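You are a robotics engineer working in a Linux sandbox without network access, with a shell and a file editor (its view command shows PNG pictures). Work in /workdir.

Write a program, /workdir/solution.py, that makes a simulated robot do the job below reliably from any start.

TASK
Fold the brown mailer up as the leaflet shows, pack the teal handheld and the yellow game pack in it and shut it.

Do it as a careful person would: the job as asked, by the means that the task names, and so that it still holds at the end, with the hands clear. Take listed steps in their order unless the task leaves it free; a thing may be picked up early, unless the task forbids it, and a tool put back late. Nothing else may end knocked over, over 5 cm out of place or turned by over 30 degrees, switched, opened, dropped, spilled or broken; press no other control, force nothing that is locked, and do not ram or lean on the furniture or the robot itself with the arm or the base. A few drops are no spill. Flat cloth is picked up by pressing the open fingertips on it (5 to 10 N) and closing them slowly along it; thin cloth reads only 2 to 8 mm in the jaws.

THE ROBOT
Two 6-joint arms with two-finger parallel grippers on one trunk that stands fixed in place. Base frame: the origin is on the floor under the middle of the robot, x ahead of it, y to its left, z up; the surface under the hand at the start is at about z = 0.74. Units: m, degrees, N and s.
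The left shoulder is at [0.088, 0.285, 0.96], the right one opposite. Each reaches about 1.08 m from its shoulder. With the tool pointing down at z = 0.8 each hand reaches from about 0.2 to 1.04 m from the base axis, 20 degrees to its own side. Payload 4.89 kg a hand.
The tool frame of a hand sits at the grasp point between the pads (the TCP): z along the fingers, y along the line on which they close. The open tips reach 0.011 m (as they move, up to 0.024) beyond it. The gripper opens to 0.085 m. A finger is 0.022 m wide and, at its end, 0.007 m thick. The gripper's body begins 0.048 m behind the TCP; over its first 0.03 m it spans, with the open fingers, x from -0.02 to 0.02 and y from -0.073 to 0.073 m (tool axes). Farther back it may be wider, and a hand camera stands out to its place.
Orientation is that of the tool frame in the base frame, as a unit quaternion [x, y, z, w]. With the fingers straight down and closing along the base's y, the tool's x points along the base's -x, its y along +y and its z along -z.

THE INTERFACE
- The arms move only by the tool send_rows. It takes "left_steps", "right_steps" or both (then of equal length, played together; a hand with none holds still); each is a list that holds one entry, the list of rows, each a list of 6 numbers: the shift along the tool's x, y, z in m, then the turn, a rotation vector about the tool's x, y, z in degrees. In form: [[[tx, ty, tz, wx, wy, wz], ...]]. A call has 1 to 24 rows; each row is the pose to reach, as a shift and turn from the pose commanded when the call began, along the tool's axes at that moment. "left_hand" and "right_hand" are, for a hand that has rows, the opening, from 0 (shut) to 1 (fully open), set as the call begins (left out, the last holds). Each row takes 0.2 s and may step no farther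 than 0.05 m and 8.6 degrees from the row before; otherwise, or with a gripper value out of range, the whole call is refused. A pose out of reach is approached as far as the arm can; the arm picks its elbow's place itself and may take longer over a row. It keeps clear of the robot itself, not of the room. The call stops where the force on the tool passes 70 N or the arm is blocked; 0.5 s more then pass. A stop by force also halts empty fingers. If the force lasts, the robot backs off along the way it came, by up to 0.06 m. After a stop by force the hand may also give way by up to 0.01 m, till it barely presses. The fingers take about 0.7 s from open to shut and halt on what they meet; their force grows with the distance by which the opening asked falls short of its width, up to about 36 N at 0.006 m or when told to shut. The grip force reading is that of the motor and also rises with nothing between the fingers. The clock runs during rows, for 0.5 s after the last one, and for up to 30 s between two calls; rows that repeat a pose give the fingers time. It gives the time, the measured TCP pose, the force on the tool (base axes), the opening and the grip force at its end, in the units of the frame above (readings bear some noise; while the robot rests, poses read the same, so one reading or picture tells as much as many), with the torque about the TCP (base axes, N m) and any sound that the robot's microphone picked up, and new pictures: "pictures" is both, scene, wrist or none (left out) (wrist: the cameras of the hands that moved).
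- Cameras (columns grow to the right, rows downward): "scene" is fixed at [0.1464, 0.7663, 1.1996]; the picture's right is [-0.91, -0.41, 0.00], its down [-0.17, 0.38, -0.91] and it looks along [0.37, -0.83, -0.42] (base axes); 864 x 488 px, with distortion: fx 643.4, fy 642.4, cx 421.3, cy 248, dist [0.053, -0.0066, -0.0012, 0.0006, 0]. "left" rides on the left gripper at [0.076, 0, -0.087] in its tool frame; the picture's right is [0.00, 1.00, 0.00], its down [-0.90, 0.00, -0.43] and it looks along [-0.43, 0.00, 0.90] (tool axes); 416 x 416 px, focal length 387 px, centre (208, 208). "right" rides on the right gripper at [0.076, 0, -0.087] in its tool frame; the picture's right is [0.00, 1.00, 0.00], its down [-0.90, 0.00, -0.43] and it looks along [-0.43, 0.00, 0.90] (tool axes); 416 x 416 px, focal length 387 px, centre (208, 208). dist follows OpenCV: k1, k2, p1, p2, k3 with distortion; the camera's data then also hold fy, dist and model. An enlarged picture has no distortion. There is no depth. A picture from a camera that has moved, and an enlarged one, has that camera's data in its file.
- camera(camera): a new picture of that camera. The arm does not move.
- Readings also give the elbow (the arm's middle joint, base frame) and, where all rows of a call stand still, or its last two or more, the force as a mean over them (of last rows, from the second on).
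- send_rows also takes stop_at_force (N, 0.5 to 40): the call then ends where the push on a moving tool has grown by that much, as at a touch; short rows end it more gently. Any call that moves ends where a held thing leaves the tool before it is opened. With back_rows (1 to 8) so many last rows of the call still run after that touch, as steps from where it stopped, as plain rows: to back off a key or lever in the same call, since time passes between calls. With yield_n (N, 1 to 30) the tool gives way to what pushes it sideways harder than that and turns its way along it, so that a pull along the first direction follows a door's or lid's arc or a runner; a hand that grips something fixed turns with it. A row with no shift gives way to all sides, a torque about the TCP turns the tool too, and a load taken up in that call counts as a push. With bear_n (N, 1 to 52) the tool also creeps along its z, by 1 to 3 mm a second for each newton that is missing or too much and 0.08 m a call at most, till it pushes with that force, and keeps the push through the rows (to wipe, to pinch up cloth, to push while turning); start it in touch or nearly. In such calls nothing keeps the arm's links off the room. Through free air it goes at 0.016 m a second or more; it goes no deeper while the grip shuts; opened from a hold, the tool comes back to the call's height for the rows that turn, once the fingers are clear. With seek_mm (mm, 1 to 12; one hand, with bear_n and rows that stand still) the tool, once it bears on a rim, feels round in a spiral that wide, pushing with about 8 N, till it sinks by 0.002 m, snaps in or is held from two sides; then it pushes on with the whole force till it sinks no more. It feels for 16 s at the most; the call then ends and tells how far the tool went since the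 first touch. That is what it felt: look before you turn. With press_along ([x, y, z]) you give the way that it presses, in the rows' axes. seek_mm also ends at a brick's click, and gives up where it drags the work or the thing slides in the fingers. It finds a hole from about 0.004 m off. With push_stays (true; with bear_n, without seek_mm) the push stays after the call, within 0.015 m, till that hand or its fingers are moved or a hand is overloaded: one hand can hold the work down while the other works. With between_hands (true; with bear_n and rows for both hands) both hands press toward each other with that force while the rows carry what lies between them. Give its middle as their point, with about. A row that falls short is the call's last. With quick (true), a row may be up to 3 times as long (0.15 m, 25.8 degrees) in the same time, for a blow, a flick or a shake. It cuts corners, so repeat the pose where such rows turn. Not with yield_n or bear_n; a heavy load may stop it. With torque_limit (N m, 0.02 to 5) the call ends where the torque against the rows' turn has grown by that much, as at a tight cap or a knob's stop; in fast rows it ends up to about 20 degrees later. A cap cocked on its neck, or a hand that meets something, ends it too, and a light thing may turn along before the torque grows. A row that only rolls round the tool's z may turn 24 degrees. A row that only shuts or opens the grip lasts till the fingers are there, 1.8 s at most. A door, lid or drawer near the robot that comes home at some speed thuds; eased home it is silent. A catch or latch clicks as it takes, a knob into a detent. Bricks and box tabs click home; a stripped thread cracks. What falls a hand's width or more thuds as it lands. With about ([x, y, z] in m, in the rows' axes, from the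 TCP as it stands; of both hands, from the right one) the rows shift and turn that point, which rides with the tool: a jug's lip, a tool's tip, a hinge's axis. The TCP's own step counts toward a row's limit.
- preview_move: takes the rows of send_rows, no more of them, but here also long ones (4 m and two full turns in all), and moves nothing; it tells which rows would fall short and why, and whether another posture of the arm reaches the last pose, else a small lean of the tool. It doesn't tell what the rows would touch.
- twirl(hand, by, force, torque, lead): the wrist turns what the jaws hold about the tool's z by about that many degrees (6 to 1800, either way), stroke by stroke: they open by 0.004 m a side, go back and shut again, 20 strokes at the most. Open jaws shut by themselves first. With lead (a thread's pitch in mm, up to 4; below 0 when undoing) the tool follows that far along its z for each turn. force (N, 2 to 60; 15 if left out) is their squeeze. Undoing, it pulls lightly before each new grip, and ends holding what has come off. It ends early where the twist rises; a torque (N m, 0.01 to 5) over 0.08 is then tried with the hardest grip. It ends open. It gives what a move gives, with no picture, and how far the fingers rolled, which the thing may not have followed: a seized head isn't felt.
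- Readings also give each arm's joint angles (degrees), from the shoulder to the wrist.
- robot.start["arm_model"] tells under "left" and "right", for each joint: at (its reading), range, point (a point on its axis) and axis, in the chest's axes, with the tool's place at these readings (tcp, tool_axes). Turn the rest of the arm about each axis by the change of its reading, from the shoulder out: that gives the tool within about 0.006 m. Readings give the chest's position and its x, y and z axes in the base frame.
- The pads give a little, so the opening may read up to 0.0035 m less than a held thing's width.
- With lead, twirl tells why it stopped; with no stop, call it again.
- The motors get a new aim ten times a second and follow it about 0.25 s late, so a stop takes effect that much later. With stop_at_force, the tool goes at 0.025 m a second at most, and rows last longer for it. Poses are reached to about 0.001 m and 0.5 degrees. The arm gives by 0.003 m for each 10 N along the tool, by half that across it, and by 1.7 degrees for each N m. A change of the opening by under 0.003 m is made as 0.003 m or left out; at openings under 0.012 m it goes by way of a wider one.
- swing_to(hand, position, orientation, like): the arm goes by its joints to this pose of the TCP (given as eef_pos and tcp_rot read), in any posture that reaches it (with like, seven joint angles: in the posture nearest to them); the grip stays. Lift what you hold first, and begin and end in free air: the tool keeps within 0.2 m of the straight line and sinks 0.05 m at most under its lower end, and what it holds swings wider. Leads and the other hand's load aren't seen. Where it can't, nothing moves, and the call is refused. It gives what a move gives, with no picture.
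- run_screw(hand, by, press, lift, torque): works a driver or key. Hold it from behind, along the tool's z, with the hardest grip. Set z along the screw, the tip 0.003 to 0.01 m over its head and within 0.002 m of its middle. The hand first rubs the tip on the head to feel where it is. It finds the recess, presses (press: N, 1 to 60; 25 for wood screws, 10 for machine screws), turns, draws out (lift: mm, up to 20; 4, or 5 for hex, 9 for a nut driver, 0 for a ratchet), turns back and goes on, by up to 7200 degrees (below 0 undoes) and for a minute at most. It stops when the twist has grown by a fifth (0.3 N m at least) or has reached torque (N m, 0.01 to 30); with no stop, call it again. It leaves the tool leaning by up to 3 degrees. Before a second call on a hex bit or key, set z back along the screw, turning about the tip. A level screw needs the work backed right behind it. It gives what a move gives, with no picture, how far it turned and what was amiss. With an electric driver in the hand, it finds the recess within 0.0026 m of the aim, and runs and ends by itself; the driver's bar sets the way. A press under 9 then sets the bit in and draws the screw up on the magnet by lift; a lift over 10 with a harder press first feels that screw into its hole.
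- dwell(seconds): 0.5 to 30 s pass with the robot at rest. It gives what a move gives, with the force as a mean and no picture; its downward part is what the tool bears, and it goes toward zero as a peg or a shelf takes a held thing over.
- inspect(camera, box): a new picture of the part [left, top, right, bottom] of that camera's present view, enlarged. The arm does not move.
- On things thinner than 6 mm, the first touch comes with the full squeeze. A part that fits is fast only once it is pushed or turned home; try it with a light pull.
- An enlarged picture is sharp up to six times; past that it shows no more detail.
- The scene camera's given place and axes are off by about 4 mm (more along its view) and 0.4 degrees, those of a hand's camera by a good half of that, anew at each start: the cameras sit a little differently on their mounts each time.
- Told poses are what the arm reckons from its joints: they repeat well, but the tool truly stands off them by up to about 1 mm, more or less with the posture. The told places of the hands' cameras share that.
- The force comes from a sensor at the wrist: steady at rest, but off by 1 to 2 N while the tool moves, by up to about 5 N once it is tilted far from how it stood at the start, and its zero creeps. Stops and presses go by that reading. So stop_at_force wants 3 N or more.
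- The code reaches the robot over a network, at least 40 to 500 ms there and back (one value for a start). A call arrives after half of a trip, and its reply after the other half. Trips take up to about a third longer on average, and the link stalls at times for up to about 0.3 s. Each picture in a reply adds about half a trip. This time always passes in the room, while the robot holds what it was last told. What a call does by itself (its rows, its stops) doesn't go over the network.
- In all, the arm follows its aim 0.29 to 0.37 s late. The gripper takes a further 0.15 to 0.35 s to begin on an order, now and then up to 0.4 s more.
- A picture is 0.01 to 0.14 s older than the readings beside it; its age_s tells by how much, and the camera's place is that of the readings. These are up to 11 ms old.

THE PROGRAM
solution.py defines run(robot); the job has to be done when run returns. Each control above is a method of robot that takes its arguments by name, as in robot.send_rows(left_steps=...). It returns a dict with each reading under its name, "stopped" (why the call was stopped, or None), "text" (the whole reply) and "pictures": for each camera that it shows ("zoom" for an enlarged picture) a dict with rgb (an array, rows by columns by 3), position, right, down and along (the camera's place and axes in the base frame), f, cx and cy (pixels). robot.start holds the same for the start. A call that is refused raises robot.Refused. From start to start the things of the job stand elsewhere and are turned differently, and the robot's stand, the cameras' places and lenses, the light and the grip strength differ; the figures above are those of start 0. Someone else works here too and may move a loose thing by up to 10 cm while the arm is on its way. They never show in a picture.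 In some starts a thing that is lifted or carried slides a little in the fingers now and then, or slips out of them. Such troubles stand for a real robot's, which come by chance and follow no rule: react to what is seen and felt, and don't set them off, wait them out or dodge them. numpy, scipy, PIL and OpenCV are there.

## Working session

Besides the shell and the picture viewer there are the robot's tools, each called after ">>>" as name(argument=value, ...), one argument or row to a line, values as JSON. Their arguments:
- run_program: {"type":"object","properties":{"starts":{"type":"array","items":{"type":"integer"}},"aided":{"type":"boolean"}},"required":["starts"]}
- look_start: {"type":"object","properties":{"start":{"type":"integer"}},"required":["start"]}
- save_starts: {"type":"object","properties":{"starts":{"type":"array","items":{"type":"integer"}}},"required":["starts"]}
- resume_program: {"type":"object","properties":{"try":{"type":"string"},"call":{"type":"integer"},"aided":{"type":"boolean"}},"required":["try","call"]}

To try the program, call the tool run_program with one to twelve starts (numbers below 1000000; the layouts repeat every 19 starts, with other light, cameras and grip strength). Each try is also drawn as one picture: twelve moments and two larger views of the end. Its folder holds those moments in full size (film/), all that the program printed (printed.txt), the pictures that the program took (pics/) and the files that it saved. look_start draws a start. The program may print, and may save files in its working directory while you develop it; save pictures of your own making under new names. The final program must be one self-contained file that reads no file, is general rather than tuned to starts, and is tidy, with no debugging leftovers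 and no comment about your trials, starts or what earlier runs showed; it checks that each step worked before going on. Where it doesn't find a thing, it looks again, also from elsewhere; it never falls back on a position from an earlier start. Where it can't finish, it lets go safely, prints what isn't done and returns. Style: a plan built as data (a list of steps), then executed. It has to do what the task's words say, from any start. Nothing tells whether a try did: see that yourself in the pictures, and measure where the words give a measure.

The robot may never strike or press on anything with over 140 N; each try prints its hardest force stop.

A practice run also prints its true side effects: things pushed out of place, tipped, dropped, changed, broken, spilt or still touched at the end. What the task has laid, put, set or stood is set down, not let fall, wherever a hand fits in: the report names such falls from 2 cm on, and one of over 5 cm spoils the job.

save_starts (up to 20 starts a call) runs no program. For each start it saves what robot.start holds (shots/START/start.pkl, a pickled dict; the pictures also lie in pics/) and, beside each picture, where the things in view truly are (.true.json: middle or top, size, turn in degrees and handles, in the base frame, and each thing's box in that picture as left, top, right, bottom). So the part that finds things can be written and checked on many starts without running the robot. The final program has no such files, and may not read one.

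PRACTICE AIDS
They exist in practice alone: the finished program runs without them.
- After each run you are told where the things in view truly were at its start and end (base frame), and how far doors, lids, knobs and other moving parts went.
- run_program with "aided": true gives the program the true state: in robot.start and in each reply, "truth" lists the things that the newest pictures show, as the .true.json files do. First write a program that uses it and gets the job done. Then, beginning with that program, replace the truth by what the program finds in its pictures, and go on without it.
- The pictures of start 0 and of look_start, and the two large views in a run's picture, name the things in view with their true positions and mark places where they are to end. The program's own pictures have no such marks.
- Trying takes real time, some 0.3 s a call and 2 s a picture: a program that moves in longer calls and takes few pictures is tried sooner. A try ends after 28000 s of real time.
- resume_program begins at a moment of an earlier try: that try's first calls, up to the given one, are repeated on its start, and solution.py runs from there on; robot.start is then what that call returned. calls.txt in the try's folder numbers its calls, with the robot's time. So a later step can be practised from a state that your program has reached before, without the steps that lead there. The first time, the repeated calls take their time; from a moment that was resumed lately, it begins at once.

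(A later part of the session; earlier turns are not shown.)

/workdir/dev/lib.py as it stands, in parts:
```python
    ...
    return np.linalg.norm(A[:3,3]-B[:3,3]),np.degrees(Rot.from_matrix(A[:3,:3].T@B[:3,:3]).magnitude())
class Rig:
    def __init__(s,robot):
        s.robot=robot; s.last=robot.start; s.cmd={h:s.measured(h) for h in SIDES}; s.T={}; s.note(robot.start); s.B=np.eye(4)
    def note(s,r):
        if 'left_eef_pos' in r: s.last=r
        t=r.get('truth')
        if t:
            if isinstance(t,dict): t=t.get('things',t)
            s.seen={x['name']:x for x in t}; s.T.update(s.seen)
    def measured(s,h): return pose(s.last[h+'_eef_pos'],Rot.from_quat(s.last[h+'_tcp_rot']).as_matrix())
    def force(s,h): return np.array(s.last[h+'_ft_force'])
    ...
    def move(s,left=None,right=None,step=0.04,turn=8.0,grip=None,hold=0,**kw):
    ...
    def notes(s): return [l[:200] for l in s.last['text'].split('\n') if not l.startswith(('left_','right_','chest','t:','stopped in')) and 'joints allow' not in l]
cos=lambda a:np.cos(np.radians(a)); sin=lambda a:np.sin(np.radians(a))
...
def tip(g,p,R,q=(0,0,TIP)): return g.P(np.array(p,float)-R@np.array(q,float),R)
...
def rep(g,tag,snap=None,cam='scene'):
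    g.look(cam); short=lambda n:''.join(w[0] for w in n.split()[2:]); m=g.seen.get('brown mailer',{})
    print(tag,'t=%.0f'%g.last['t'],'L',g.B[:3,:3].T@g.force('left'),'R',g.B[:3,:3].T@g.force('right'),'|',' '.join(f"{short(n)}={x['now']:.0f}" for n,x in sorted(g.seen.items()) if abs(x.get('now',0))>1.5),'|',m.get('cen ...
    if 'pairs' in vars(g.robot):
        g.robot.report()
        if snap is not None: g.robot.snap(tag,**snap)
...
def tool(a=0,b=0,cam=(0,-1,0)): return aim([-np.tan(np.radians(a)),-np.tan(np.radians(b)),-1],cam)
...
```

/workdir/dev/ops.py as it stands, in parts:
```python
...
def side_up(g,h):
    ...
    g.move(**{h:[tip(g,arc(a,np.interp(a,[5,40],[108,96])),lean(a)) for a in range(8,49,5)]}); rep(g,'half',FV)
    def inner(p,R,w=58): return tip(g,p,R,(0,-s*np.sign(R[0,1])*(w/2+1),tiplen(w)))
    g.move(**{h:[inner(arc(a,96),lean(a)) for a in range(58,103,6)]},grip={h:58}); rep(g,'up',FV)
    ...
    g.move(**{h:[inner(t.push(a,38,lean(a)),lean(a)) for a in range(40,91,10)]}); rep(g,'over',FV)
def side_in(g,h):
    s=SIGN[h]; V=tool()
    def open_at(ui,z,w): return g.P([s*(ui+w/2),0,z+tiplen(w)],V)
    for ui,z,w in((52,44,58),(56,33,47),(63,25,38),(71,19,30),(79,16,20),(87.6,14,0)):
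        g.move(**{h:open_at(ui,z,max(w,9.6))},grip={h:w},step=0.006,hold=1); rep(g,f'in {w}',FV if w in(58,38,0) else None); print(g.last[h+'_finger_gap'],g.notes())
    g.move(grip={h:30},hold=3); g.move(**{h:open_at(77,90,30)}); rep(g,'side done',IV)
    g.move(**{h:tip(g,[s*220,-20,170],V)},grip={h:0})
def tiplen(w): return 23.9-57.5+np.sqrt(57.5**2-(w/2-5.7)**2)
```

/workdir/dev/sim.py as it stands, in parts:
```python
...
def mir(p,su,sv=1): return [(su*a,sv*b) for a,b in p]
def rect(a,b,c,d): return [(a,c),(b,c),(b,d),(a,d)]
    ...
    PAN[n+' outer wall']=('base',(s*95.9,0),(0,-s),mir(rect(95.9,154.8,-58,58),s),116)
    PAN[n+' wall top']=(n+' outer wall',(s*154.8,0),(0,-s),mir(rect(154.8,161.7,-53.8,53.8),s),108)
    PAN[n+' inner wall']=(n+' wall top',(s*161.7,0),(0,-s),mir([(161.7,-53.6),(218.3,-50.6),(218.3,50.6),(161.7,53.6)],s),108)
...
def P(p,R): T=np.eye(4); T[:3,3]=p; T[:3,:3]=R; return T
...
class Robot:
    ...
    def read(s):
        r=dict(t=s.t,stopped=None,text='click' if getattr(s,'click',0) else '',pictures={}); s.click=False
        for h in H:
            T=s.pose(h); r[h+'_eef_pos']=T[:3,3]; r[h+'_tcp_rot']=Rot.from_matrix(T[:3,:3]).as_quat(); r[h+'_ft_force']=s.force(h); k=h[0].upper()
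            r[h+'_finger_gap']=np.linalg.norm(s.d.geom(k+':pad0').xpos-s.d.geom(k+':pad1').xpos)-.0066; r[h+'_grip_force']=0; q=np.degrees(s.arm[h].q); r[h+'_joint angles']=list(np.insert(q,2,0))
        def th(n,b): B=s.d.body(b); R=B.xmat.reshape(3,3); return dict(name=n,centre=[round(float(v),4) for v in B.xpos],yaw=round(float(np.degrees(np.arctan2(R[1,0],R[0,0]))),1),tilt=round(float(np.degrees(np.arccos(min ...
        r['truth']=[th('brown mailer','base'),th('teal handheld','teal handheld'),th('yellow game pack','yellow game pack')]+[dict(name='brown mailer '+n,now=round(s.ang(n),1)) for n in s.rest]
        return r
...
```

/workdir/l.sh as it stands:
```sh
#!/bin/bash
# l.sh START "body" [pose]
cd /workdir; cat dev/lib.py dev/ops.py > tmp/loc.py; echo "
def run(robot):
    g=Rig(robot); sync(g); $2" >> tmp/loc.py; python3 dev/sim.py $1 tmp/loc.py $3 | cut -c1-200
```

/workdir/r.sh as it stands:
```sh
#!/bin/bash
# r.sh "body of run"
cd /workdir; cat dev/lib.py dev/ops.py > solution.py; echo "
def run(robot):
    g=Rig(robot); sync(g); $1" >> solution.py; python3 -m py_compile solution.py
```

>>> resume_program(
  try="030_start4",
  call=84,
  aided=true,
)

```text
start 4: the program ran to its end; ended at 202 s after 35 calls; force stops 0; side effects: return box is still touched; picture: runs/031_start4/film.png
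truly, at the start (base frame, m): brown mailer middle [0.49, 0.09, 0.741], turned -96.0 degrees; teal handheld middle [0.609, -0.185, 0.749], turned 32.0 degrees; brown mailer inside top [0.494, 0.09, 0.743], turned -96.0 degrees; yellow game pack middle [0.657, 0.272, 0.748], turned -140.0 degrees; yellow cloth middle [0.69, -0.363, 0.756], its own corners [[0.665, -0.295, 0.741], [0.614, -0.378, 0.741], [0.744, -0.483, 0.741], [0.784, -0.305, 0.741]], 34% lying open; brown mailer right lid wing middle [0.649, -0.034, 0.741], turned to 0.0 degrees (shut 90.0, open 0.0); brown mailer right back ear middle [0.561, -0.036, 0.741], turned to 0.0 degrees (shut 90.0, open 0.0); brown mailer right inner wall middle [0.469, -0.1, 0.741], turned to 0.0 degrees (shut 90.0, open 0.0); mailer leaflet middle [0.927, -0.043, 0.873], turned -97.0 degrees; brown mailer right wall top middle [0.473, -0.068, 0.741], turned to 0.0 degrees (shut 90.0, open 0.0); brown mailer left inner wall middle [0.51, 0.279, 0.741], turned to 0.0 degrees (shut 90.0, open 0.0); brown mailer right outer wall middle [0.476, -0.035, 0.741], turned to -0.0 degrees (shut 90.0, open 0.0); brown mailer left wall top middle [0.507, 0.247, 0.741], turned to 0.0 degrees (shut 90.0, open 0.0); brown mailer left back ear middle [0.586, 0.198, 0.741], turned to 0.0 degrees (shut 90.0, open 0.0); brown mailer left lid wing middle [0.671, 0.177, 0.741], turned to 0.0 degrees (shut 90.0, open 0.0); brown mailer left outer wall middle [0.503, 0.215, 0.741], turned to -0.0 degrees (shut 90.0, open 0.0)
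truly, at the end (base frame, m): brown mailer middle [0.464, 0.019, 0.741], turned -95.0 degrees; teal handheld middle [0.609, -0.185, 0.749], turned 32.0 degrees; brown mailer inside top [0.468, 0.018, 0.743], turned -95.0 degrees; yellow game pack middle [0.657, 0.272, 0.748], turned -140.0 degrees; brown mailer front wall middle [0.402, 0.024, 0.77], turned to 79.4 degrees (shut 90.0, open 0.0); brown mailer back wall middle [0.527, 0.013, 0.77], turned to 77.4 degrees (shut 90.0, open 0.0); brown mailer left outer wall middle [0.475, 0.144, 0.742], turned to 0.1 degrees (shut 90.0, open 0.0); brown mailer left front ear middle [0.407, 0.141, 0.768], turned to -14.1 degrees (shut 90.0, open 0.0); brown mailer left back ear middle [0.54, 0.129, 0.768], turned to -7.6 degrees (shut 90.0, open 0.0); brown mailer left wall top middle [0.478, 0.176, 0.742], turned to -0.0 degrees (shut 90.0, open 0.0); brown mailer lid middle [0.56, 0.01, 0.847], turned to -17.2 degrees (shut 90.0, open 0.0); brown mailer right front ear middle [0.419, -0.071, 0.774], turned to 87.9 degrees (shut 90.0, open 0.0); brown mailer right back ear middle [0.494, -0.08, 0.774], turned to 83.8 degrees (shut 90.0, open 0.0); brown mailer left lid wing middle [0.57, 0.116, 0.847], turned to -0.0 degrees (shut 90.0, open 0.0); brown mailer right outer wall middle [0.454, -0.096, 0.764], turned to 50.2 degrees (shut 90.0, open 0.0); brown mailer left inner wall middle [0.481, 0.208, 0.742], turned to -0.0 degrees (shut 90.0, open 0.0)
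truly, parts that move: brown mailer right lid wing turns from 90 (shut) to 0 (open) degrees: 0 at the start, 0 to 0 on the way, -0 at the end; brown mailer right back ear turns from 90 (shut) to 0 (open) degrees: 0 at the start, -7.6 to 145.2 on the way, 83.8 at the end; brown mailer right inner wall turns from 90 (shut) to 0 (open) degrees: 0 at the start, 0 to 121.5 on the way, 67.5 at the end; brown mailer right wall top turns from 90 (shut) to 0 (open) degrees: 0 at the start, -0.1 to 41.9 on the way, 20.1 at the end; brown mailer left inner wall turns from 90 (shut) to 0 (open) degrees: 0 at the start, 0 to 0 on the way, -0 at the end; brown mailer right outer wall turns from 90 (shut) to 0 (open) degrees: -0 at the start, -0.1 to 92.4 on the way, 50.2 at the end; brown mailer left wall top turns from 90 (shut) to 0 (open) degrees: 0 at the start, 0 to 0 on the way, -0 at the end; brown mailer left back ear turns from 90 (shut) to 0 (open) degrees: 0 at the start, -7.6 to 0 on the way, -7.6 at the end
side p1 t=177 L [-2.7 -6.2 41.5] R [ 6.1 -0.4  6.9] | bw=74 fw=79 lbe=-8 lfe=-14 l=-17 rbe=84 rfe=88 riw=54 rwt=8 | [0.464, 0.019, 0.741] -95.0 0
free t=178 L [-2.5 -6.4 41.3] R [-0.3 -0.2  0.7] | bw=74 fw=79 lbe=-8 lfe=-14 l=-17 rbe=84 rfe=88 riw=25 | [0.464, 0.019, 0.741] -95.0 0
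under t=180 L [-1.  -6.7 41.6] R [ 1.7 -0.9 -0.1] | bw=74 fw=79 lfe=-14 l=-17 rbe=84 rfe=88 riw=29 row=2 rwt=2 | [0.464, 0.019, 0.741] -95.0 0
half t=183 L [-2.2 -6.2 41.1] R [ 1.6 -1.1  0.2] | bw=74 fw=79 lbe=-8 lfe=-14 l=-17 rbe=84 rfe=88 riw=42 row=34 rwt=8 | [0.464, 0.019, 0.741] -95.0 0
up t=186 L [-1.8 -6.  41.4] R [ 1.2  0.2 -0.3] | bw=74 fw=79 lbe=-8 lfe=-14 l=-17 rbe=88 rfe=88 riw=40 row=86 rwt=8 | [0.464, 0.019, 0.741] -95.0 0
over t=188 L [-1.7 -5.9 41.7] R [0.7 0.1 2.4] | bw=74 fw=79 lfe=-14 l=-17 rbe=98 rfe=102 riw=82 row=92 rwt=14 | [0.464, 0.019, 0.741] -95.0 0
in 58 t=189 L [-2.3 -5.6 41.7] R [-0.7  0.1  1.7] | bw=74 fw=79 lfe=-14 l=-17 rbe=92 rfe=92 riw=108 row=91 rwt=11 | [0.464, 0.019, 0.741] -95.0 0
0.0583 []
in 47 t=191 L [-2.  -5.9 41.5] R [-0.5  0.3  1.5] | bw=74 fw=79 lfe=-14 l=-17 rbe=89 rfe=90 riw=122 row=90 rwt=10 | [0.464, 0.019, 0.741] -95.0 0
0.0476 []
in 38 t=192 L [-2.  -5.2 41.7] R [-4.5 -0.5  5.7] | bw=75 fw=79 lfe=-14 l=-17 rbe=90 rfe=90 riw=121 row=90 rwt=19 | [0.464, 0.019, 0.741] -95.0 0
0.0391 []
in 30 t=193 L [-1.3 -5.  41.2] R [-14.8  -0.9   8.5] | bw=75 fw=79 lfe=-14 l=-17 rbe=89 rfe=90 riw=118 row=90 rwt=28 | [0.464, 0.019, 0.741] -95.0 0
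0.0345 []
in 20 t=195 L [-0.8 -4.9 41.6] R [-17.9   0.    7.3] | bw=76 fw=79 lfe=-14 l=-17 rbe=89 rfe=90 riw=118 row=90 rwt=34 | [0.464, 0.019, 0.741] -95.0 0
0.0313 []
in 0 t=196 L [-0.2 -5.2 41.5] R [-20.5   0.4   2.1] | bw=76 fw=79 lfe=-14 l=-17 rbe=89 rfe=90 riw=117 row=90 rwt=42 | [0.464, 0.019, 0.741] -95.0 0
0.0252 []
side done t=200 L [-0.9 -4.7 41.3] R [ 0.3 -0.9 -0.1] | bw=77 fw=79 lbe=-8 lfe=-14 l=-17 rbe=84 rfe=88 riw=68 row=50 rwt=20 | [0.464, 0.019, 0.741] -95.0 0
```

```bash
cd /workdir && sed -n '85,103p' runs/031_start4/calls.txt | tr '\n' ';'; python3 - <<'E'
s=open('dev/sim.py').read()
s=s.replace("mir(rect(154.8,161.7,-53.8,53.8),s),108)","mir(rect(154.8,161.7,-53.8,53.8),s),122)")
open('dev/sim.py','w').write(s)
s=open('dev/ops.py').read()
a=s.index("    def inner(p,R,w=58)"); b=s.index("    g.move(grip={h:30},hold=3)")
s=s[:a]+'''def side_in(g,h):
    s=SIGN[h]; V=tool()
    def inner(u,z,w,lean=0):
        R=tool(s*lean); return tip(g,[s*u,0,z],R,(0,-s*np.sign(R[0,1])*(w/2+5.5),tiplen(w)))
    def open_at(ui,z,w): return g.P([s*(ui+w/2),0,z+tiplen(w)],V)
    W=36
    g.move(**{h:[inner(95.9+r*cos(a),r*sin(a),W,l) for a,r,l in((56,92,33),(64,88,30),(72,84,26),(80,80,22),(88,77,18),(95,75.5,14))]},grip={h:W}); rep(g,'up',FV)
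    for u,z,l in((81,71,9),(74,65,4),(68,55,0),(65,43,0)):
        g.move(**{h:inner(u,z,W,l)},step=0.006); rep(g,f'roll {u}',FV)
    for u,z,w in((70,30,28),(77,21,20),(82.1,15,0)):
        g.move(**{h:inner(u,z,max(w,9.6))},grip={h:w},step=0.005,hold=1); rep(g,f'in {w}',FV); print(g.last[h+'_finger_gap'],g.notes())
    g.move(**{h:inner(82.1,8,9.6)},step=0.003); rep(g,'down');print(g.last[h+'_finger_gap'],g.notes())
'''+s[b:]
s=s.replace("print(tag,'t=%.0f'","print(tag,'t=%.0f'")
open('dev/ops.py','w').write(s)
s=open('dev/lib.py').read()
s=s.replace("if abs(x.get('now',0))>1.5)","if abs(x.get('now',0))>1.5 and (not g.only or short(n) in g.only))").replace("class Rig:\n","class Rig:\n    only=None\n")
open('dev/lib.py','w').write(s)
E
./l.sh ears "g.only='riw row rwt bw fw rbe rfe'.split(); hold_floor(g,'left',-25,30); side_up(g,'right'); side_in(g,'right'); robot.save('side')" | grep -v touch; ./r.sh "g.only='riw row rwt bw fw rbe rfe'.split(); side_in(g,'right')"
```

```text
85 163.3 s camera;86 164.2 s send_rows;87 165.2 s send_rows;88 166.0 s send_rows;89 167.7 s send_rows;90 170.0 s send_rows;91 171.7 s send_rows;92 177.0 s send_rows;93 177.1 s camera;94 178.2 s send_rows;95 178.2 s camera;96 180.5 s send_rows;97 180.5 s camera;98 183.1 s send_rows;99 183.1 s camera;100 185.5 s send_rows;101 185.5 s camera;102 187.5 s send_rows;103 187.5 s camera;side p1 t=162 L [-6.1 -0.  40.7] R [ 3.3 -1.9  2. ] | bw=89 fw=90 rbe=93 rfe=94 riw=51 rwt=11 | [0.4307, -0.0003, 0.7413] -90.2 0.0
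free t=163 L [-5.3  0.1 38.5] R [ 0. -0.  0.] | bw=89 fw=90 rbe=93 rfe=94 riw=23 rwt=2 | [0.4307, -0.0003, 0.7414] -90.1 0.1
under t=165 L [-4.8  0.4 39. ] R [ 3.6 -0.7  1.2] | bw=89 fw=90 rbe=93 rfe=94 riw=31 rwt=8 | [0.4308, -0.0003, 0.7414] -90.1 0.1
half t=167 L [-5.6  0.3 42.5] R [ 1.3 -0.5  0.3] | bw=89 fw=90 rbe=93 rfe=94 riw=30 row=40 rwt=8 | [0.4308, -0.0003, 0.7412] -90.1 0.1
up t=169 L [-4.3  0.4 40.8] R [ 2.2 -2.3  4.2] | bw=88 fw=90 rbe=93 rfe=94 riw=27 row=91 rwt=6 | [0.4308, -0.0003, 0.7413] -90.1 0.0
roll 81 t=170 L [-4.1  0.3 40. ] R [ 4.5 -3.8  4.5] | bw=88 fw=90 rbe=93 rfe=94 riw=30 row=91 rwt=32 | [0.4308, -0.0003, 0.7413] -90.1 0.1
roll 74 t=171 L [-4.1  0.3 39.8] R [ 2.5 -2.7  5.1] | bw=89 fw=90 rbe=93 rfe=94 riw=32 row=91 rwt=55 | [0.4308, -0.0002, 0.7413] -90.0 0.1
roll 68 t=172 L [-3.9  0.3 40.2] R [ 0.9 -1.7  6.1] | bw=89 fw=90 rbe=93 rfe=94 riw=32 row=91 rwt=82 | [0.4308, -0.0002, 0.7413] -90.0 0.1
roll 65 t=173 L [-3.6  0.2 40.1] R [-0.6 -1.   4.6] | bw=89 fw=90 rbe=93 rfe=94 riw=36 row=90 rwt=98 | [0.4308, -0.0003, 0.7413] -90.0 0.1
in 28 t=175 L [-3.  -0.1 40.5] R [-2.1 -1.   3.3] | bw=89 fw=90 rbe=92 rfe=92 riw=60 row=89 rwt=98 | [0.4307, -0.0004, 0.7413] -90.1 0.1
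0.026993019660847425 ['']
in 20 t=176 L [-2.4 -0.5 40.6] R [-2.7 -0.9  2.3] | bw=89 fw=90 rbe=90 rfe=91 riw=77 row=89 rwt=96 | [0.4306, -0.0004, 0.7413] -90.2 0.0
0.018820878846766864 ['']
in 0 t=177 L [-1.8 -0.6 40.1] R [ 2.1 -1.8 19.1] | bw=89 fw=90 rbe=89 rfe=89 riw=91 row=90 rwt=91 | [0.4306, -0.0006, 0.7413] -90.2 0.1
   near: R:link~right inner wall=2 R:link~right outer wall=2 R:link~right wall top=4
0.008852189456788197 ['']
down t=178 L [-3.1 -0.4 44.3] R [ 1.8 -1.7 37.9] | bw=89 fw=90 rbe=89 rfe=89 riw=90 row=90 rwt=91 | [0.4306, -0.0006, 0.7412] -90.2 0.1
   near: R:link~right inner wall=2 R:link~right outer wall=2 R:link~right wall top=4
0.008798710013878414 ['']
side done t=181 L [-2.8  0.  41.1] R [ 0. -0.  0.] | bw=89 fw=90 rbe=91 rfe=91 riw=90 row=90 rwt=90 | [0.4307, -0.0005, 0.7413] -90.1 0.0
t=182
```

```bash
cd /workdir; echo ------; cat dev/lib.py; echo ------; cat dev/ops.py; echo -----; cat r.sh l.sh last.sh; tail -20 solution.py
```

```text
------
import numpy as np, pickle
from scipy.spatial.transform import Rotation as Rot
np.set_printoptions(precision=1,suppress=True,linewidth=200)
SIDES=('left','right')
def unit(v):
    v=np.asarray(v,float); return v/np.linalg.norm(v)
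def pose(p,R=None):
    T=np.eye(4); T[:3,3]=p
    if R is not None: T[:3,:3]=R
    return T
def rot(axis,deg): return Rot.from_rotvec(unit(axis)*np.radians(deg)).as_matrix()
def aim(z,x):
    z=unit(z); x=np.asarray(x,float); x=unit(x-z*(x@z)); return np.column_stack([x,np.cross(z,x),z])
def between(A,B,s):
    w=Rot.from_matrix(A[:3,:3].T@B[:3,:3]).as_rotvec()
    return pose(A[:3,3]+(B[:3,3]-A[:3,3])*s,A[:3,:3]@Rot.from_rotvec(w*s).as_matrix())
def gap(A,B):
    return np.linalg.norm(A[:3,3]-B[:3,3]),np.degrees(Rot.from_matrix(A[:3,:3].T@B[:3,:3]).magnitude())
class Rig:
    only=None
    def __init__(s,robot):
        s.robot=robot; s.last=robot.start; s.cmd={h:s.measured(h) for h in SIDES}; s.T={}; s.note(robot.start); s.B=np.eye(4)
    def note(s,r):
        if 'left_eef_pos' in r: s.last=r
        t=r.get('truth')
        if t:
            if isinstance(t,dict): t=t.get('things',t)
            s.seen={x['name']:x for x in t}; s.T.update(s.seen)
    def measured(s,h): return pose(s.last[h+'_eef_pos'],Rot.from_quat(s.last[h+'_tcp_rot']).as_matrix())
    def force(s,h): return np.array(s.last[h+'_ft_force'])
    def true_box(s):
        m=s.T['brown mailer']; c=m['centre']
        s.B=pose([c[0],c[1],0.74],rot([0,0,1],m['yaw'])); return s.B
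    def P(s,p,R):
        return s.B@pose(np.array(p,float)/1000,R)
    def local(s,h):
        return (np.linalg.inv(s.B)@s.measured(h))[:3,3]*1000
    def move(s,left=None,right=None,step=0.04,turn=8.0,grip=None,hold=0,**kw):
        ways={h:(w if isinstance(w,list) else [w]) for h,w in (('left',left),('right',right)) if w is not None}
        for h in (grip or {}): ways.setdefault(h,[s.cmd[h]])
        n=max(len(w) for w in ways.values())
        rows={h:[] for h in ways}; at={h:s.cmd[h] for h in ways}
        for i in range(n):
            to={h:w[min(i,len(w)-1)] for h,w in ways.items()}
            k=max(1,*[int(np.ceil(max(gap(at[h],to[h])[0]/step,gap(at[h],to[h])[1]/turn)-1e-6)) for h in ways])
            for h in ways: rows[h]+=[between(at[h],to[h],(j+1)/k) for j in range(k)]
            at=to
        for h in ways: rows[h]+=[at[h]]*hold
        N=len(next(iter(rows.values())))
        pics=kw.pop('pictures',None)
        for a in range(0,N,24):
            args=dict(kw)
            for h in ways:
                inv=np.linalg.inv(s.cmd[h]); rel=[inv@T for T in rows[h][a:a+24]]
                args[h+'_steps']=[[[*map(float,T[:3,3]),*map(float,np.degrees(Rot.from_matrix(T[:3,:3]).as_rotvec()))] for T in rel]]
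                if grip and h in grip and a==0: args[h+'_hand']=float(np.clip(grip[h]/85,0,1))
            if pics and a+24>=N: args['pictures']=pics
            r=s.robot.send_rows(**args); s.note(r)
            if r['stopped']:
                print('STOPPED:',r['stopped'],'rows',N,a); s.state(); s.look(); raise SystemExit
                for h in ways: s.cmd[h]=s.measured(h)
                return r
            for h in ways:
                s.cmd[h]=rows[h][a:a+24][-1]
                d=gap(s.cmd[h],s.measured(h))
                if h+' hand out of reach' in r['text']: print('SHORT',h,d,s.notes()); s.cmd[h]=s.measured(h); raise RuntimeError('short')
        return r
    def look(s,cam='scene'):
        r=s.robot.camera(camera=cam); s.note(r); return r
    def angles(s,tag=''):
        short=lambda n:''.join(w[0] for w in n.split()[2:]) 
        m=s.seen.get('brown mailer',{})
        print(tag,'|',' '.join(f"{short(n)}={x['now']:.0f}" for n,x in sorted(s.seen.items()) if 'now' in x),'|',m.get('centre'),m.get('yaw'),m.get('tilt'))
    def state(s,tag=''):
        print(tag,'t=%.1f'%s.last['t'],*[f"{h[0].upper()} p{s.local(h)} f{s.B[:3,:3].T@s.force(h)} g{s.last[h+'_finger_gap']*1000:.1f}" for h in SIDES], s.notes() or '')
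    def notes(s): return [l[:200] for l in s.last['text'].split('\n') if not l.startswith(('left_','right_','chest','t:','stopped in')) and 'joints allow' not in l]
cos=lambda a:np.cos(np.radians(a)); sin=lambda a:np.sin(np.radians(a))
UP=np.array([0,0,1.]); TIP=23.7; HT=1.35
D=aim([0,0,-1],[0,-1,0])
def tip(g,p,R,q=(0,0,TIP)): return g.P(np.array(p,float)-R@np.array(q,float),R)
def press(g,h,p,R,n=40,q=(0,0,TIP)):
    g.move(**{h:tip(g,[p[0],p[1],9],R,q)})
    g.move(**{h:g.cmd[h]},hold=4,bear_n=n,push_stays=True,press_along=list(map(float,g.cmd[h][:3,:3].T@[0,0,-1])))
def unpress(g,h):
    g.move(**{h:pose([0,0,0.03])@g.cmd[h]}); g.cmd[h]=g.measured(h)
class Fold:
    def __init__(s,g,at,out,L,cam=1):
        s.g=g; s.h=np.array([at[0],at[1],HT]); s.o=np.array([out[0],out[1],0.]); s.L=L; s.cam=cam
    def corner(s,c,lean=0):
        t=s.o*sin(lean)+UP*cos(lean)
        return tip(s.g,c,aim(-t,s.o*s.cam),(-11*s.cam,0,TIP))
    def xy(s,x,z,lean=0): return s.corner(s.h+s.o*x+UP*(z-HT),lean)
    def face(s,a,r): return s.h+(s.o*cos(a)+UP*sin(a))*r+(s.o*sin(a)-UP*cos(a))*HT
    def edge(s,a,d,lean=0,bite=0): return s.corner(s.face(a,s.L-bite)-d*(s.o*sin(lean)+UP*cos(lean)),lean)
    def on(s,a,r,lean=0): return s.corner(s.face(a,r),lean)
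def show(g,tag,cam='scene'):
    g.look(cam); g.angles(f"{tag} t={g.last['t']} Lf{g.B[:3,:3].T@g.force('left')} Rf{g.B[:3,:3].T@g.force('right')}")
def rep(g,tag,snap=None,cam='scene'):
    g.look(cam); short=lambda n:''.join(w[0] for w in n.split()[2:]); m=g.seen.get('brown mailer',{})
    print(tag,'t=%.0f'%g.last['t'],'L',g.B[:3,:3].T@g.force('left'),'R',g.B[:3,:3].T@g.force('right'),'|',' '.join(f"{short(n)}={x['now']:.0f}" for n,x in sorted(g.seen.items()) if abs(x.get('now',0))>1.5 and (not g.only or short(n) in g.only)),'|',m.get('centre'),m.get('yaw'),m.get('tilt'))
    if 'pairs' in vars(g.robot):
        g.robot.report()
        if snap is not None: g.robot.snap(tag,**snap)
def wait(g,t): g.note(g.robot.dwell(seconds=t))
X,Y=np.eye(3)[:2]
def tool(a=0,b=0,cam=(0,-1,0)): return aim([-np.tan(np.radians(a)),-np.tan(np.radians(b)),-1],cam)
def reach(n,R): return 11*abs(n@R[:,0])+5.5*abs(n@R[:,1])
class Crease:
    def __init__(s,at,out,up=UP): s.h=np.array(at,float); s.o=np.array(out,float); s.w=np.array(up,float)
    def along(s,a): return s.o*cos(a)+s.w*sin(a)
    def normal(s,a): return s.o*sin(a)-s.w*cos(a)
    def point(s,a,r): return s.h+s.along(a)*r+s.normal(a)*HT
    def push(s,a,r,R): return s.point(a,r)+s.normal(a)*reach(s.normal(a),R)
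def go(g,h,pts,R,**k):
    if np.ndim(pts[0])==0: pts=[pts]
    return g.move(**{h:[tip(g,p,R) for p in pts]},**k)
def lift(g,h,z=200):
    p=g.local(h); T=g.measured(h); g.cmd[h]=g.cmd[h]; g.move(**{h:pose([0,0,max(0.02,(z-p[2])/1000)])@T}); g.cmd[h]=g.measured(h)
def sync(g):
    g.look(); 
    if 'brown mailer' in g.seen: g.true_box()
OTHER={'left':'right','right':'left'}; SIGN={'left':-1,'right':1}
------
SV=dict(az=88,el=8,size=.5,at=(0,30,110)); IV=dict(az=-25,el=28,size=.5,at=(0,10,90)); FV=dict(az=3,el=8,size=.45,at=(0,0,100))
def back_lift(g):
    L=tool(-35); bk=Fold(g,(0,115.4),(0,1),162.1,cam=-1)
    g.move(left=tip(g,[0,-28,60],L),right=bk.xy(169,80),grip={'left':0,'right':0},hold=2)
    press(g,'left',(0,-28),L)
    g.move(right=bk.xy(168,6)); g.move(right=bk.xy(167,-1),step=0.003)
    g.move(right=[bk.xy(167-8*k/4,-1) for k in range(5)]+[bk.edge(a,0,0,3) for a in (1.5,5,10,15,20,25,30,35,38)],hold=8); rep(g,'p1',SV)
    g.move(right=[bk.xy(175,105)]); rep(g,'free')
    R=tool(45,0,-X); arc=lambda a:[73,56.4+190*cos(a),190*sin(a)-20]
    g.move(right=[tip(g,[120,245,100],R),tip(g,[105,245,12],R)]); go(g,'right',[73,245,11],R,step=0.01); rep(g,'under',dict(az=170,el=15,size=.5,at=(40,200,60)))
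    go(g,'right',[arc(a) for a in range(12,91,6)],R); wait(g,3); rep(g,'p2')
    go(g,'right',[arc(a) for a in range(80,49,-10)]+[[150,190,120],[200,130,170]],R); rep(g,'free',SV)
def drag(g,x,y,yaw):
    R=tool(0,0,X)
    g.move(right=[tip(g,[200,150,165],tool(0,0,-Y)),tip(g,[170,205,158],R),tip(g,[0,205,158],R)],grip={'right':85}); go(g,'right',[[0,205,122],[0,170,135],[0,135,155]],R,step=0.02); rep(g,'astride',SV)
    g.move(grip={'right':0},hold=4); g.state('pinch'); rep(g,'pinch',SV)
    p=g.local('right')-[0,56.4,TIP+HT]; r0=np.hypot(p[1],p[2])
    arc=lambda a,r:tip(g,[0,56.4+r*cos(a),HT+r*sin(a)],R)
    g.move(right=[arc(a,np.interp(a,[63,85],[r0,r0+2])) for a in range(65,101,5)]); wait(g,3); rep(g,'raised',SV)
    g.move(right=[arc(a,r0) for a in range(95,59,-5)]); rep(g,'back'); unpress(g,'left'); go(g,'left',[-200,-20,200],D)
    goal=pose([x,y,0.74],rot(UP,yaw))@np.linalg.inv(g.B)@g.cmd['right']
    g.move(right=goal,step=0.015,turn=5); rep(g,'dragged',SV); g.move(grip={'right':70},hold=3); g.move(right=[g.cmd['right']@pose([0,0,-.055]),pose([0,-.15,.055])@g.cmd['right']]); g.move(right=pose([-.12,-.05,-.04])@g.cmd['right'],grip={'right':0}); rep(g,'drag'); sync(g)
def front_lift(g):
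    L=tool(-40); fr=Fold(g,(22,-56.4),(0,-1),58.8)
    g.move(left=tip(g,[22,42,40],L),grip={'left':0})
    g.move(right=[tip(g,[200,-130,160],D),fr.xy(68,80)])
    press(g,'left',(22,42),L)
    g.move(right=fr.xy(66,6)); g.move(right=fr.xy(63,-3.5),step=0.003,hold=1)
    g.move(right=[fr.xy(58.8-8*k/4,-3.5) for k in range(5)]+[fr.xy(58.8*cos(a)-8+a/12,58.8*sin(a)-3) for a in (1.5,3,6,10,15,20,26,32,38,44,50)],hold=4); rep(g,'front')
    g.move(right=[fr.xy(70,45),tip(g,[200,-130,160],D)]); unpress(g,'left')
def bear(g,h,way,d,n):
    g.move(**{h:way},bear_n=n,press_along=list(map(float,g.cmd[h][:3,:3].T@g.B[:3,:3]@d)))
    g.cmd[h]=g.measured(h)
def back_fold(g):
    L=tool(-35,-15); R=tool(15,36,(1,0,0)); c=Crease([0,56.4,HT],Y)
    g.move(left=tip(g,[0,-42,40],L),right=[tip(g,[230,60,130],tool(0,0,X)),tip(g,[210,170,60],R)]); press(g,'left',(0,-42),L); rep(g,'B2 start',SV)
    go(g,'right',[[150,185,45],[0,175,40],[0,115,44]],R,step=0.03); rep(g,'B2 a',SV)
    go(g,'right',[c.push(a,46,R) for a in range(70,155,7)],R); wait(g,6); rep(g,'B2 b',SV)
    go(g,'right',[c.push(a,46,R) for a in range(130,60,-15)]+[[0,150,45],[200,160,60]],R); rep(g,'B2 c',SV)
    unpress(g,'left')
def front_fold(g):
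    L=tool(-32,-8); R=tool(20,-25); c=Crease([22,-56.4,HT],-Y)
    g.move(left=tip(g,[15,18,40],L),right=[tip(g,[230,60,130],tool(0,0,X)),tip(g,[200,-130,130],D),tip(g,[22,-140,60],R)]); press(g,'left',(15,18),L)
    go(g,'right',[[22,-135,8],[22,-105,9],[22,-93,16]]+[c.push(a,46,R) for a in range(63,155,7)],R); wait(g,6); rep(g,'F2',IV)
    go(g,'right',[c.push(a,46,R) for a in range(130,60,-15)]+[[22,-110,80],[200,-130,160]],R); rep(g,'F2 free',SV)
    unpress(g,'left')
def hold_floor(g,h,u=5,lean=28):
    s=SIGN[h]; L=tool(s*lean,-8)
    if g.local(h)[2]<30: unpress(g,h)
    go(g,h,[[-s*u,0,25]] if abs(g.local(h)[0])<80 else [[s*60,-10,130],[-s*u,0,60]],L); press(g,h,(-s*u,0),L)
def ears(g,h):
    s=SIGN[h]
    for t,R in((1,tool(s*45,-14)),(-1,tool(s*40,0))):
        c=Crease([s*92.5,t*57.5,24],[s,0,0],[0,-t,0])
        go(g,h,[[s*190,t*40,110],[s*190,t*90,45],[s*130,t*90,24]]+[c.push(a,34,R) for a in range(0,157,12)],R); wait(g,4); rep(g,'ear',IV)
        go(g,h,[c.push(a,34,R) for a in range(144,70,-18)]+[[s*150,t*25,60]],R); rep(g,'ear free')
def side_up(g,h):
    s=SIGN[h]; V=tool(); E=lambda x,z:[s*(158+x+5.5),0,z]
    go(g,h,[E(69,70),E(68,6)],V); go(g,h,E(65,-3.5),V,step=0.003,hold=1)
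    go(g,h,[E(60.3-6*k/3,-3.5) for k in range(4)]+[E(60.3*cos(a)-6+a/15,60.3*sin(a)-3) for a in (1.5,3,6,10,15,20,26,32,38,44,50,56,60)],V,hold=6); rep(g,'side p1',FV)
    go(g,h,[E(70,60)],V); rep(g,'free')
    R=tool(s*35); arc=lambda a,r:[s*(95.9+r*cos(a)),0,r*sin(a)]
    g.move(**{h:[tip(g,E(75,40),R),tip(g,E(60,6),R),tip(g,E(42,6),R)]}); rep(g,'under',FV)
    lean=lambda a:tool(s*np.interp(a,[60,105],[35,15]))
    g.move(**{h:[tip(g,arc(a,np.interp(a,[5,40],[108,96])),lean(a)) for a in range(8,49,5)]}); rep(g,'half',FV)
def side_in(g,h):
    s=SIGN[h]; V=tool()
    def inner(u,z,w,lean=0):
        R=tool(s*lean); return tip(g,[s*u,0,z],R,(0,-s*np.sign(R[0,1])*(w/2+5.5),tiplen(w)))
    def open_at(ui,z,w): return g.P([s*(ui+w/2),0,z+tiplen(w)],V)
    W=36
    g.move(**{h:[inner(95.9+r*cos(a),r*sin(a),W,l) for a,r,l in((56,92,33),(64,88,30),(72,84,26),(80,80,22),(88,77,18),(95,75.5,14))]},grip={h:W}); rep(g,'up',FV)
    for u,z,l in((81,71,9),(74,65,4),(68,55,0),(65,43,0)):
        g.move(**{h:inner(u,z,W,l)},step=0.006); rep(g,f'roll {u}',FV)
    for u,z,w in((70,30,28),(77,21,20),(82.1,15,0)):
        g.move(**{h:inner(u,z,max(w,9.6))},grip={h:w},step=0.005,hold=1); rep(g,f'in {w}',FV); print(g.last[h+'_finger_gap'],g.notes())
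    g.move(**{h:inner(82.1,8,9.6)},step=0.003); rep(g,'down');print(g.last[h+'_finger_gap'],g.notes())
    g.move(grip={h:30},hold=3); g.move(**{h:open_at(77,90,30)}); rep(g,'side done',IV)
    g.move(**{h:tip(g,[s*220,-20,170],V)},grip={h:0})
def tiplen(w): return 23.9-57.5+np.sqrt(57.5**2-(w/2-5.7)**2)
-----
#!/bin/bash
# r.sh "body of run"
cd /workdir; cat dev/lib.py dev/ops.py > solution.py; echo "
def run(robot):
    g=Rig(robot); sync(g); $1" >> solution.py; python3 -m py_compile solution.py
#!/bin/bash
# l.sh START "body" [pose]
cd /workdir; cat dev/lib.py dev/ops.py > tmp/loc.py; echo "
def run(robot):
    g=Rig(robot); sync(g); $2" >> tmp/loc.py; python3 dev/sim.py $1 tmp/loc.py $3 | cut -c1-200
#!/bin/bash
cd /workdir; d=$(ls -d runs/* | sort -V | tail -1); echo $d; cat $d/printed.txt | cut -c1-${1:-220}; cp $d/film.png tmp/film.png
    lean=lambda a:tool(s*np.interp(a,[60,105],[35,15]))
    g.move(**{h:[tip(g,arc(a,np.interp(a,[5,40],[108,96])),lean(a)) for a in range(8,49,5)]}); rep(g,'half',FV)
def side_in(g,h):
    s=SIGN[h]; V=tool()
    def inner(u,z,w,lean=0):
        R=tool(s*lean); return tip(g,[s*u,0,z],R,(0,-s*np.sign(R[0,1])*(w/2+5.5),tiplen(w)))
    def open_at(ui,z,w): return g.P([s*(ui+w/2),0,z+tiplen(w)],V)
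    W=36
    g.move(**{h:[inner(95.9+r*cos(a),r*sin(a),W,l) for a,r,l in((56,92,33),(64,88,30),(72,84,26),(80,80,22),(88,77,18),(95,75.5,14))]},grip={h:W}); rep(g,'up',FV)
    for u,z,l in((81,71,9),(74,65,4),(68,55,0),(65,43,0)):
        g.move(**{h:inner(u,z,W,l)},step=0.006); rep(g,f'roll {u}',FV)
    for u,z,w in((70,30,28),(77,21,20),(82.1,15,0)):
        g.move(**{h:inner(u,z,max(w,9.6))},grip={h:w},step=0.005,hold=1); rep(g,f'in {w}',FV); print(g.last[h+'_finger_gap'],g.notes())
    g.move(**{h:inner(82.1,8,9.6)},step=0.003); rep(g,'down');print(g.last[h+'_finger_gap'],g.notes())
    g.move(grip={h:30},hold=3); g.move(**{h:open_at(77,90,30)}); rep(g,'side done',IV)
    g.move(**{h:tip(g,[s*220,-20,170],V)},grip={h:0})
def tiplen(w): return 23.9-57.5+np.sqrt(57.5**2-(w/2-5.7)**2)

def run(robot):
    g=Rig(robot); sync(g); g.only='riw row rwt bw fw rbe rfe'.split(); side_in(g,'right')
```

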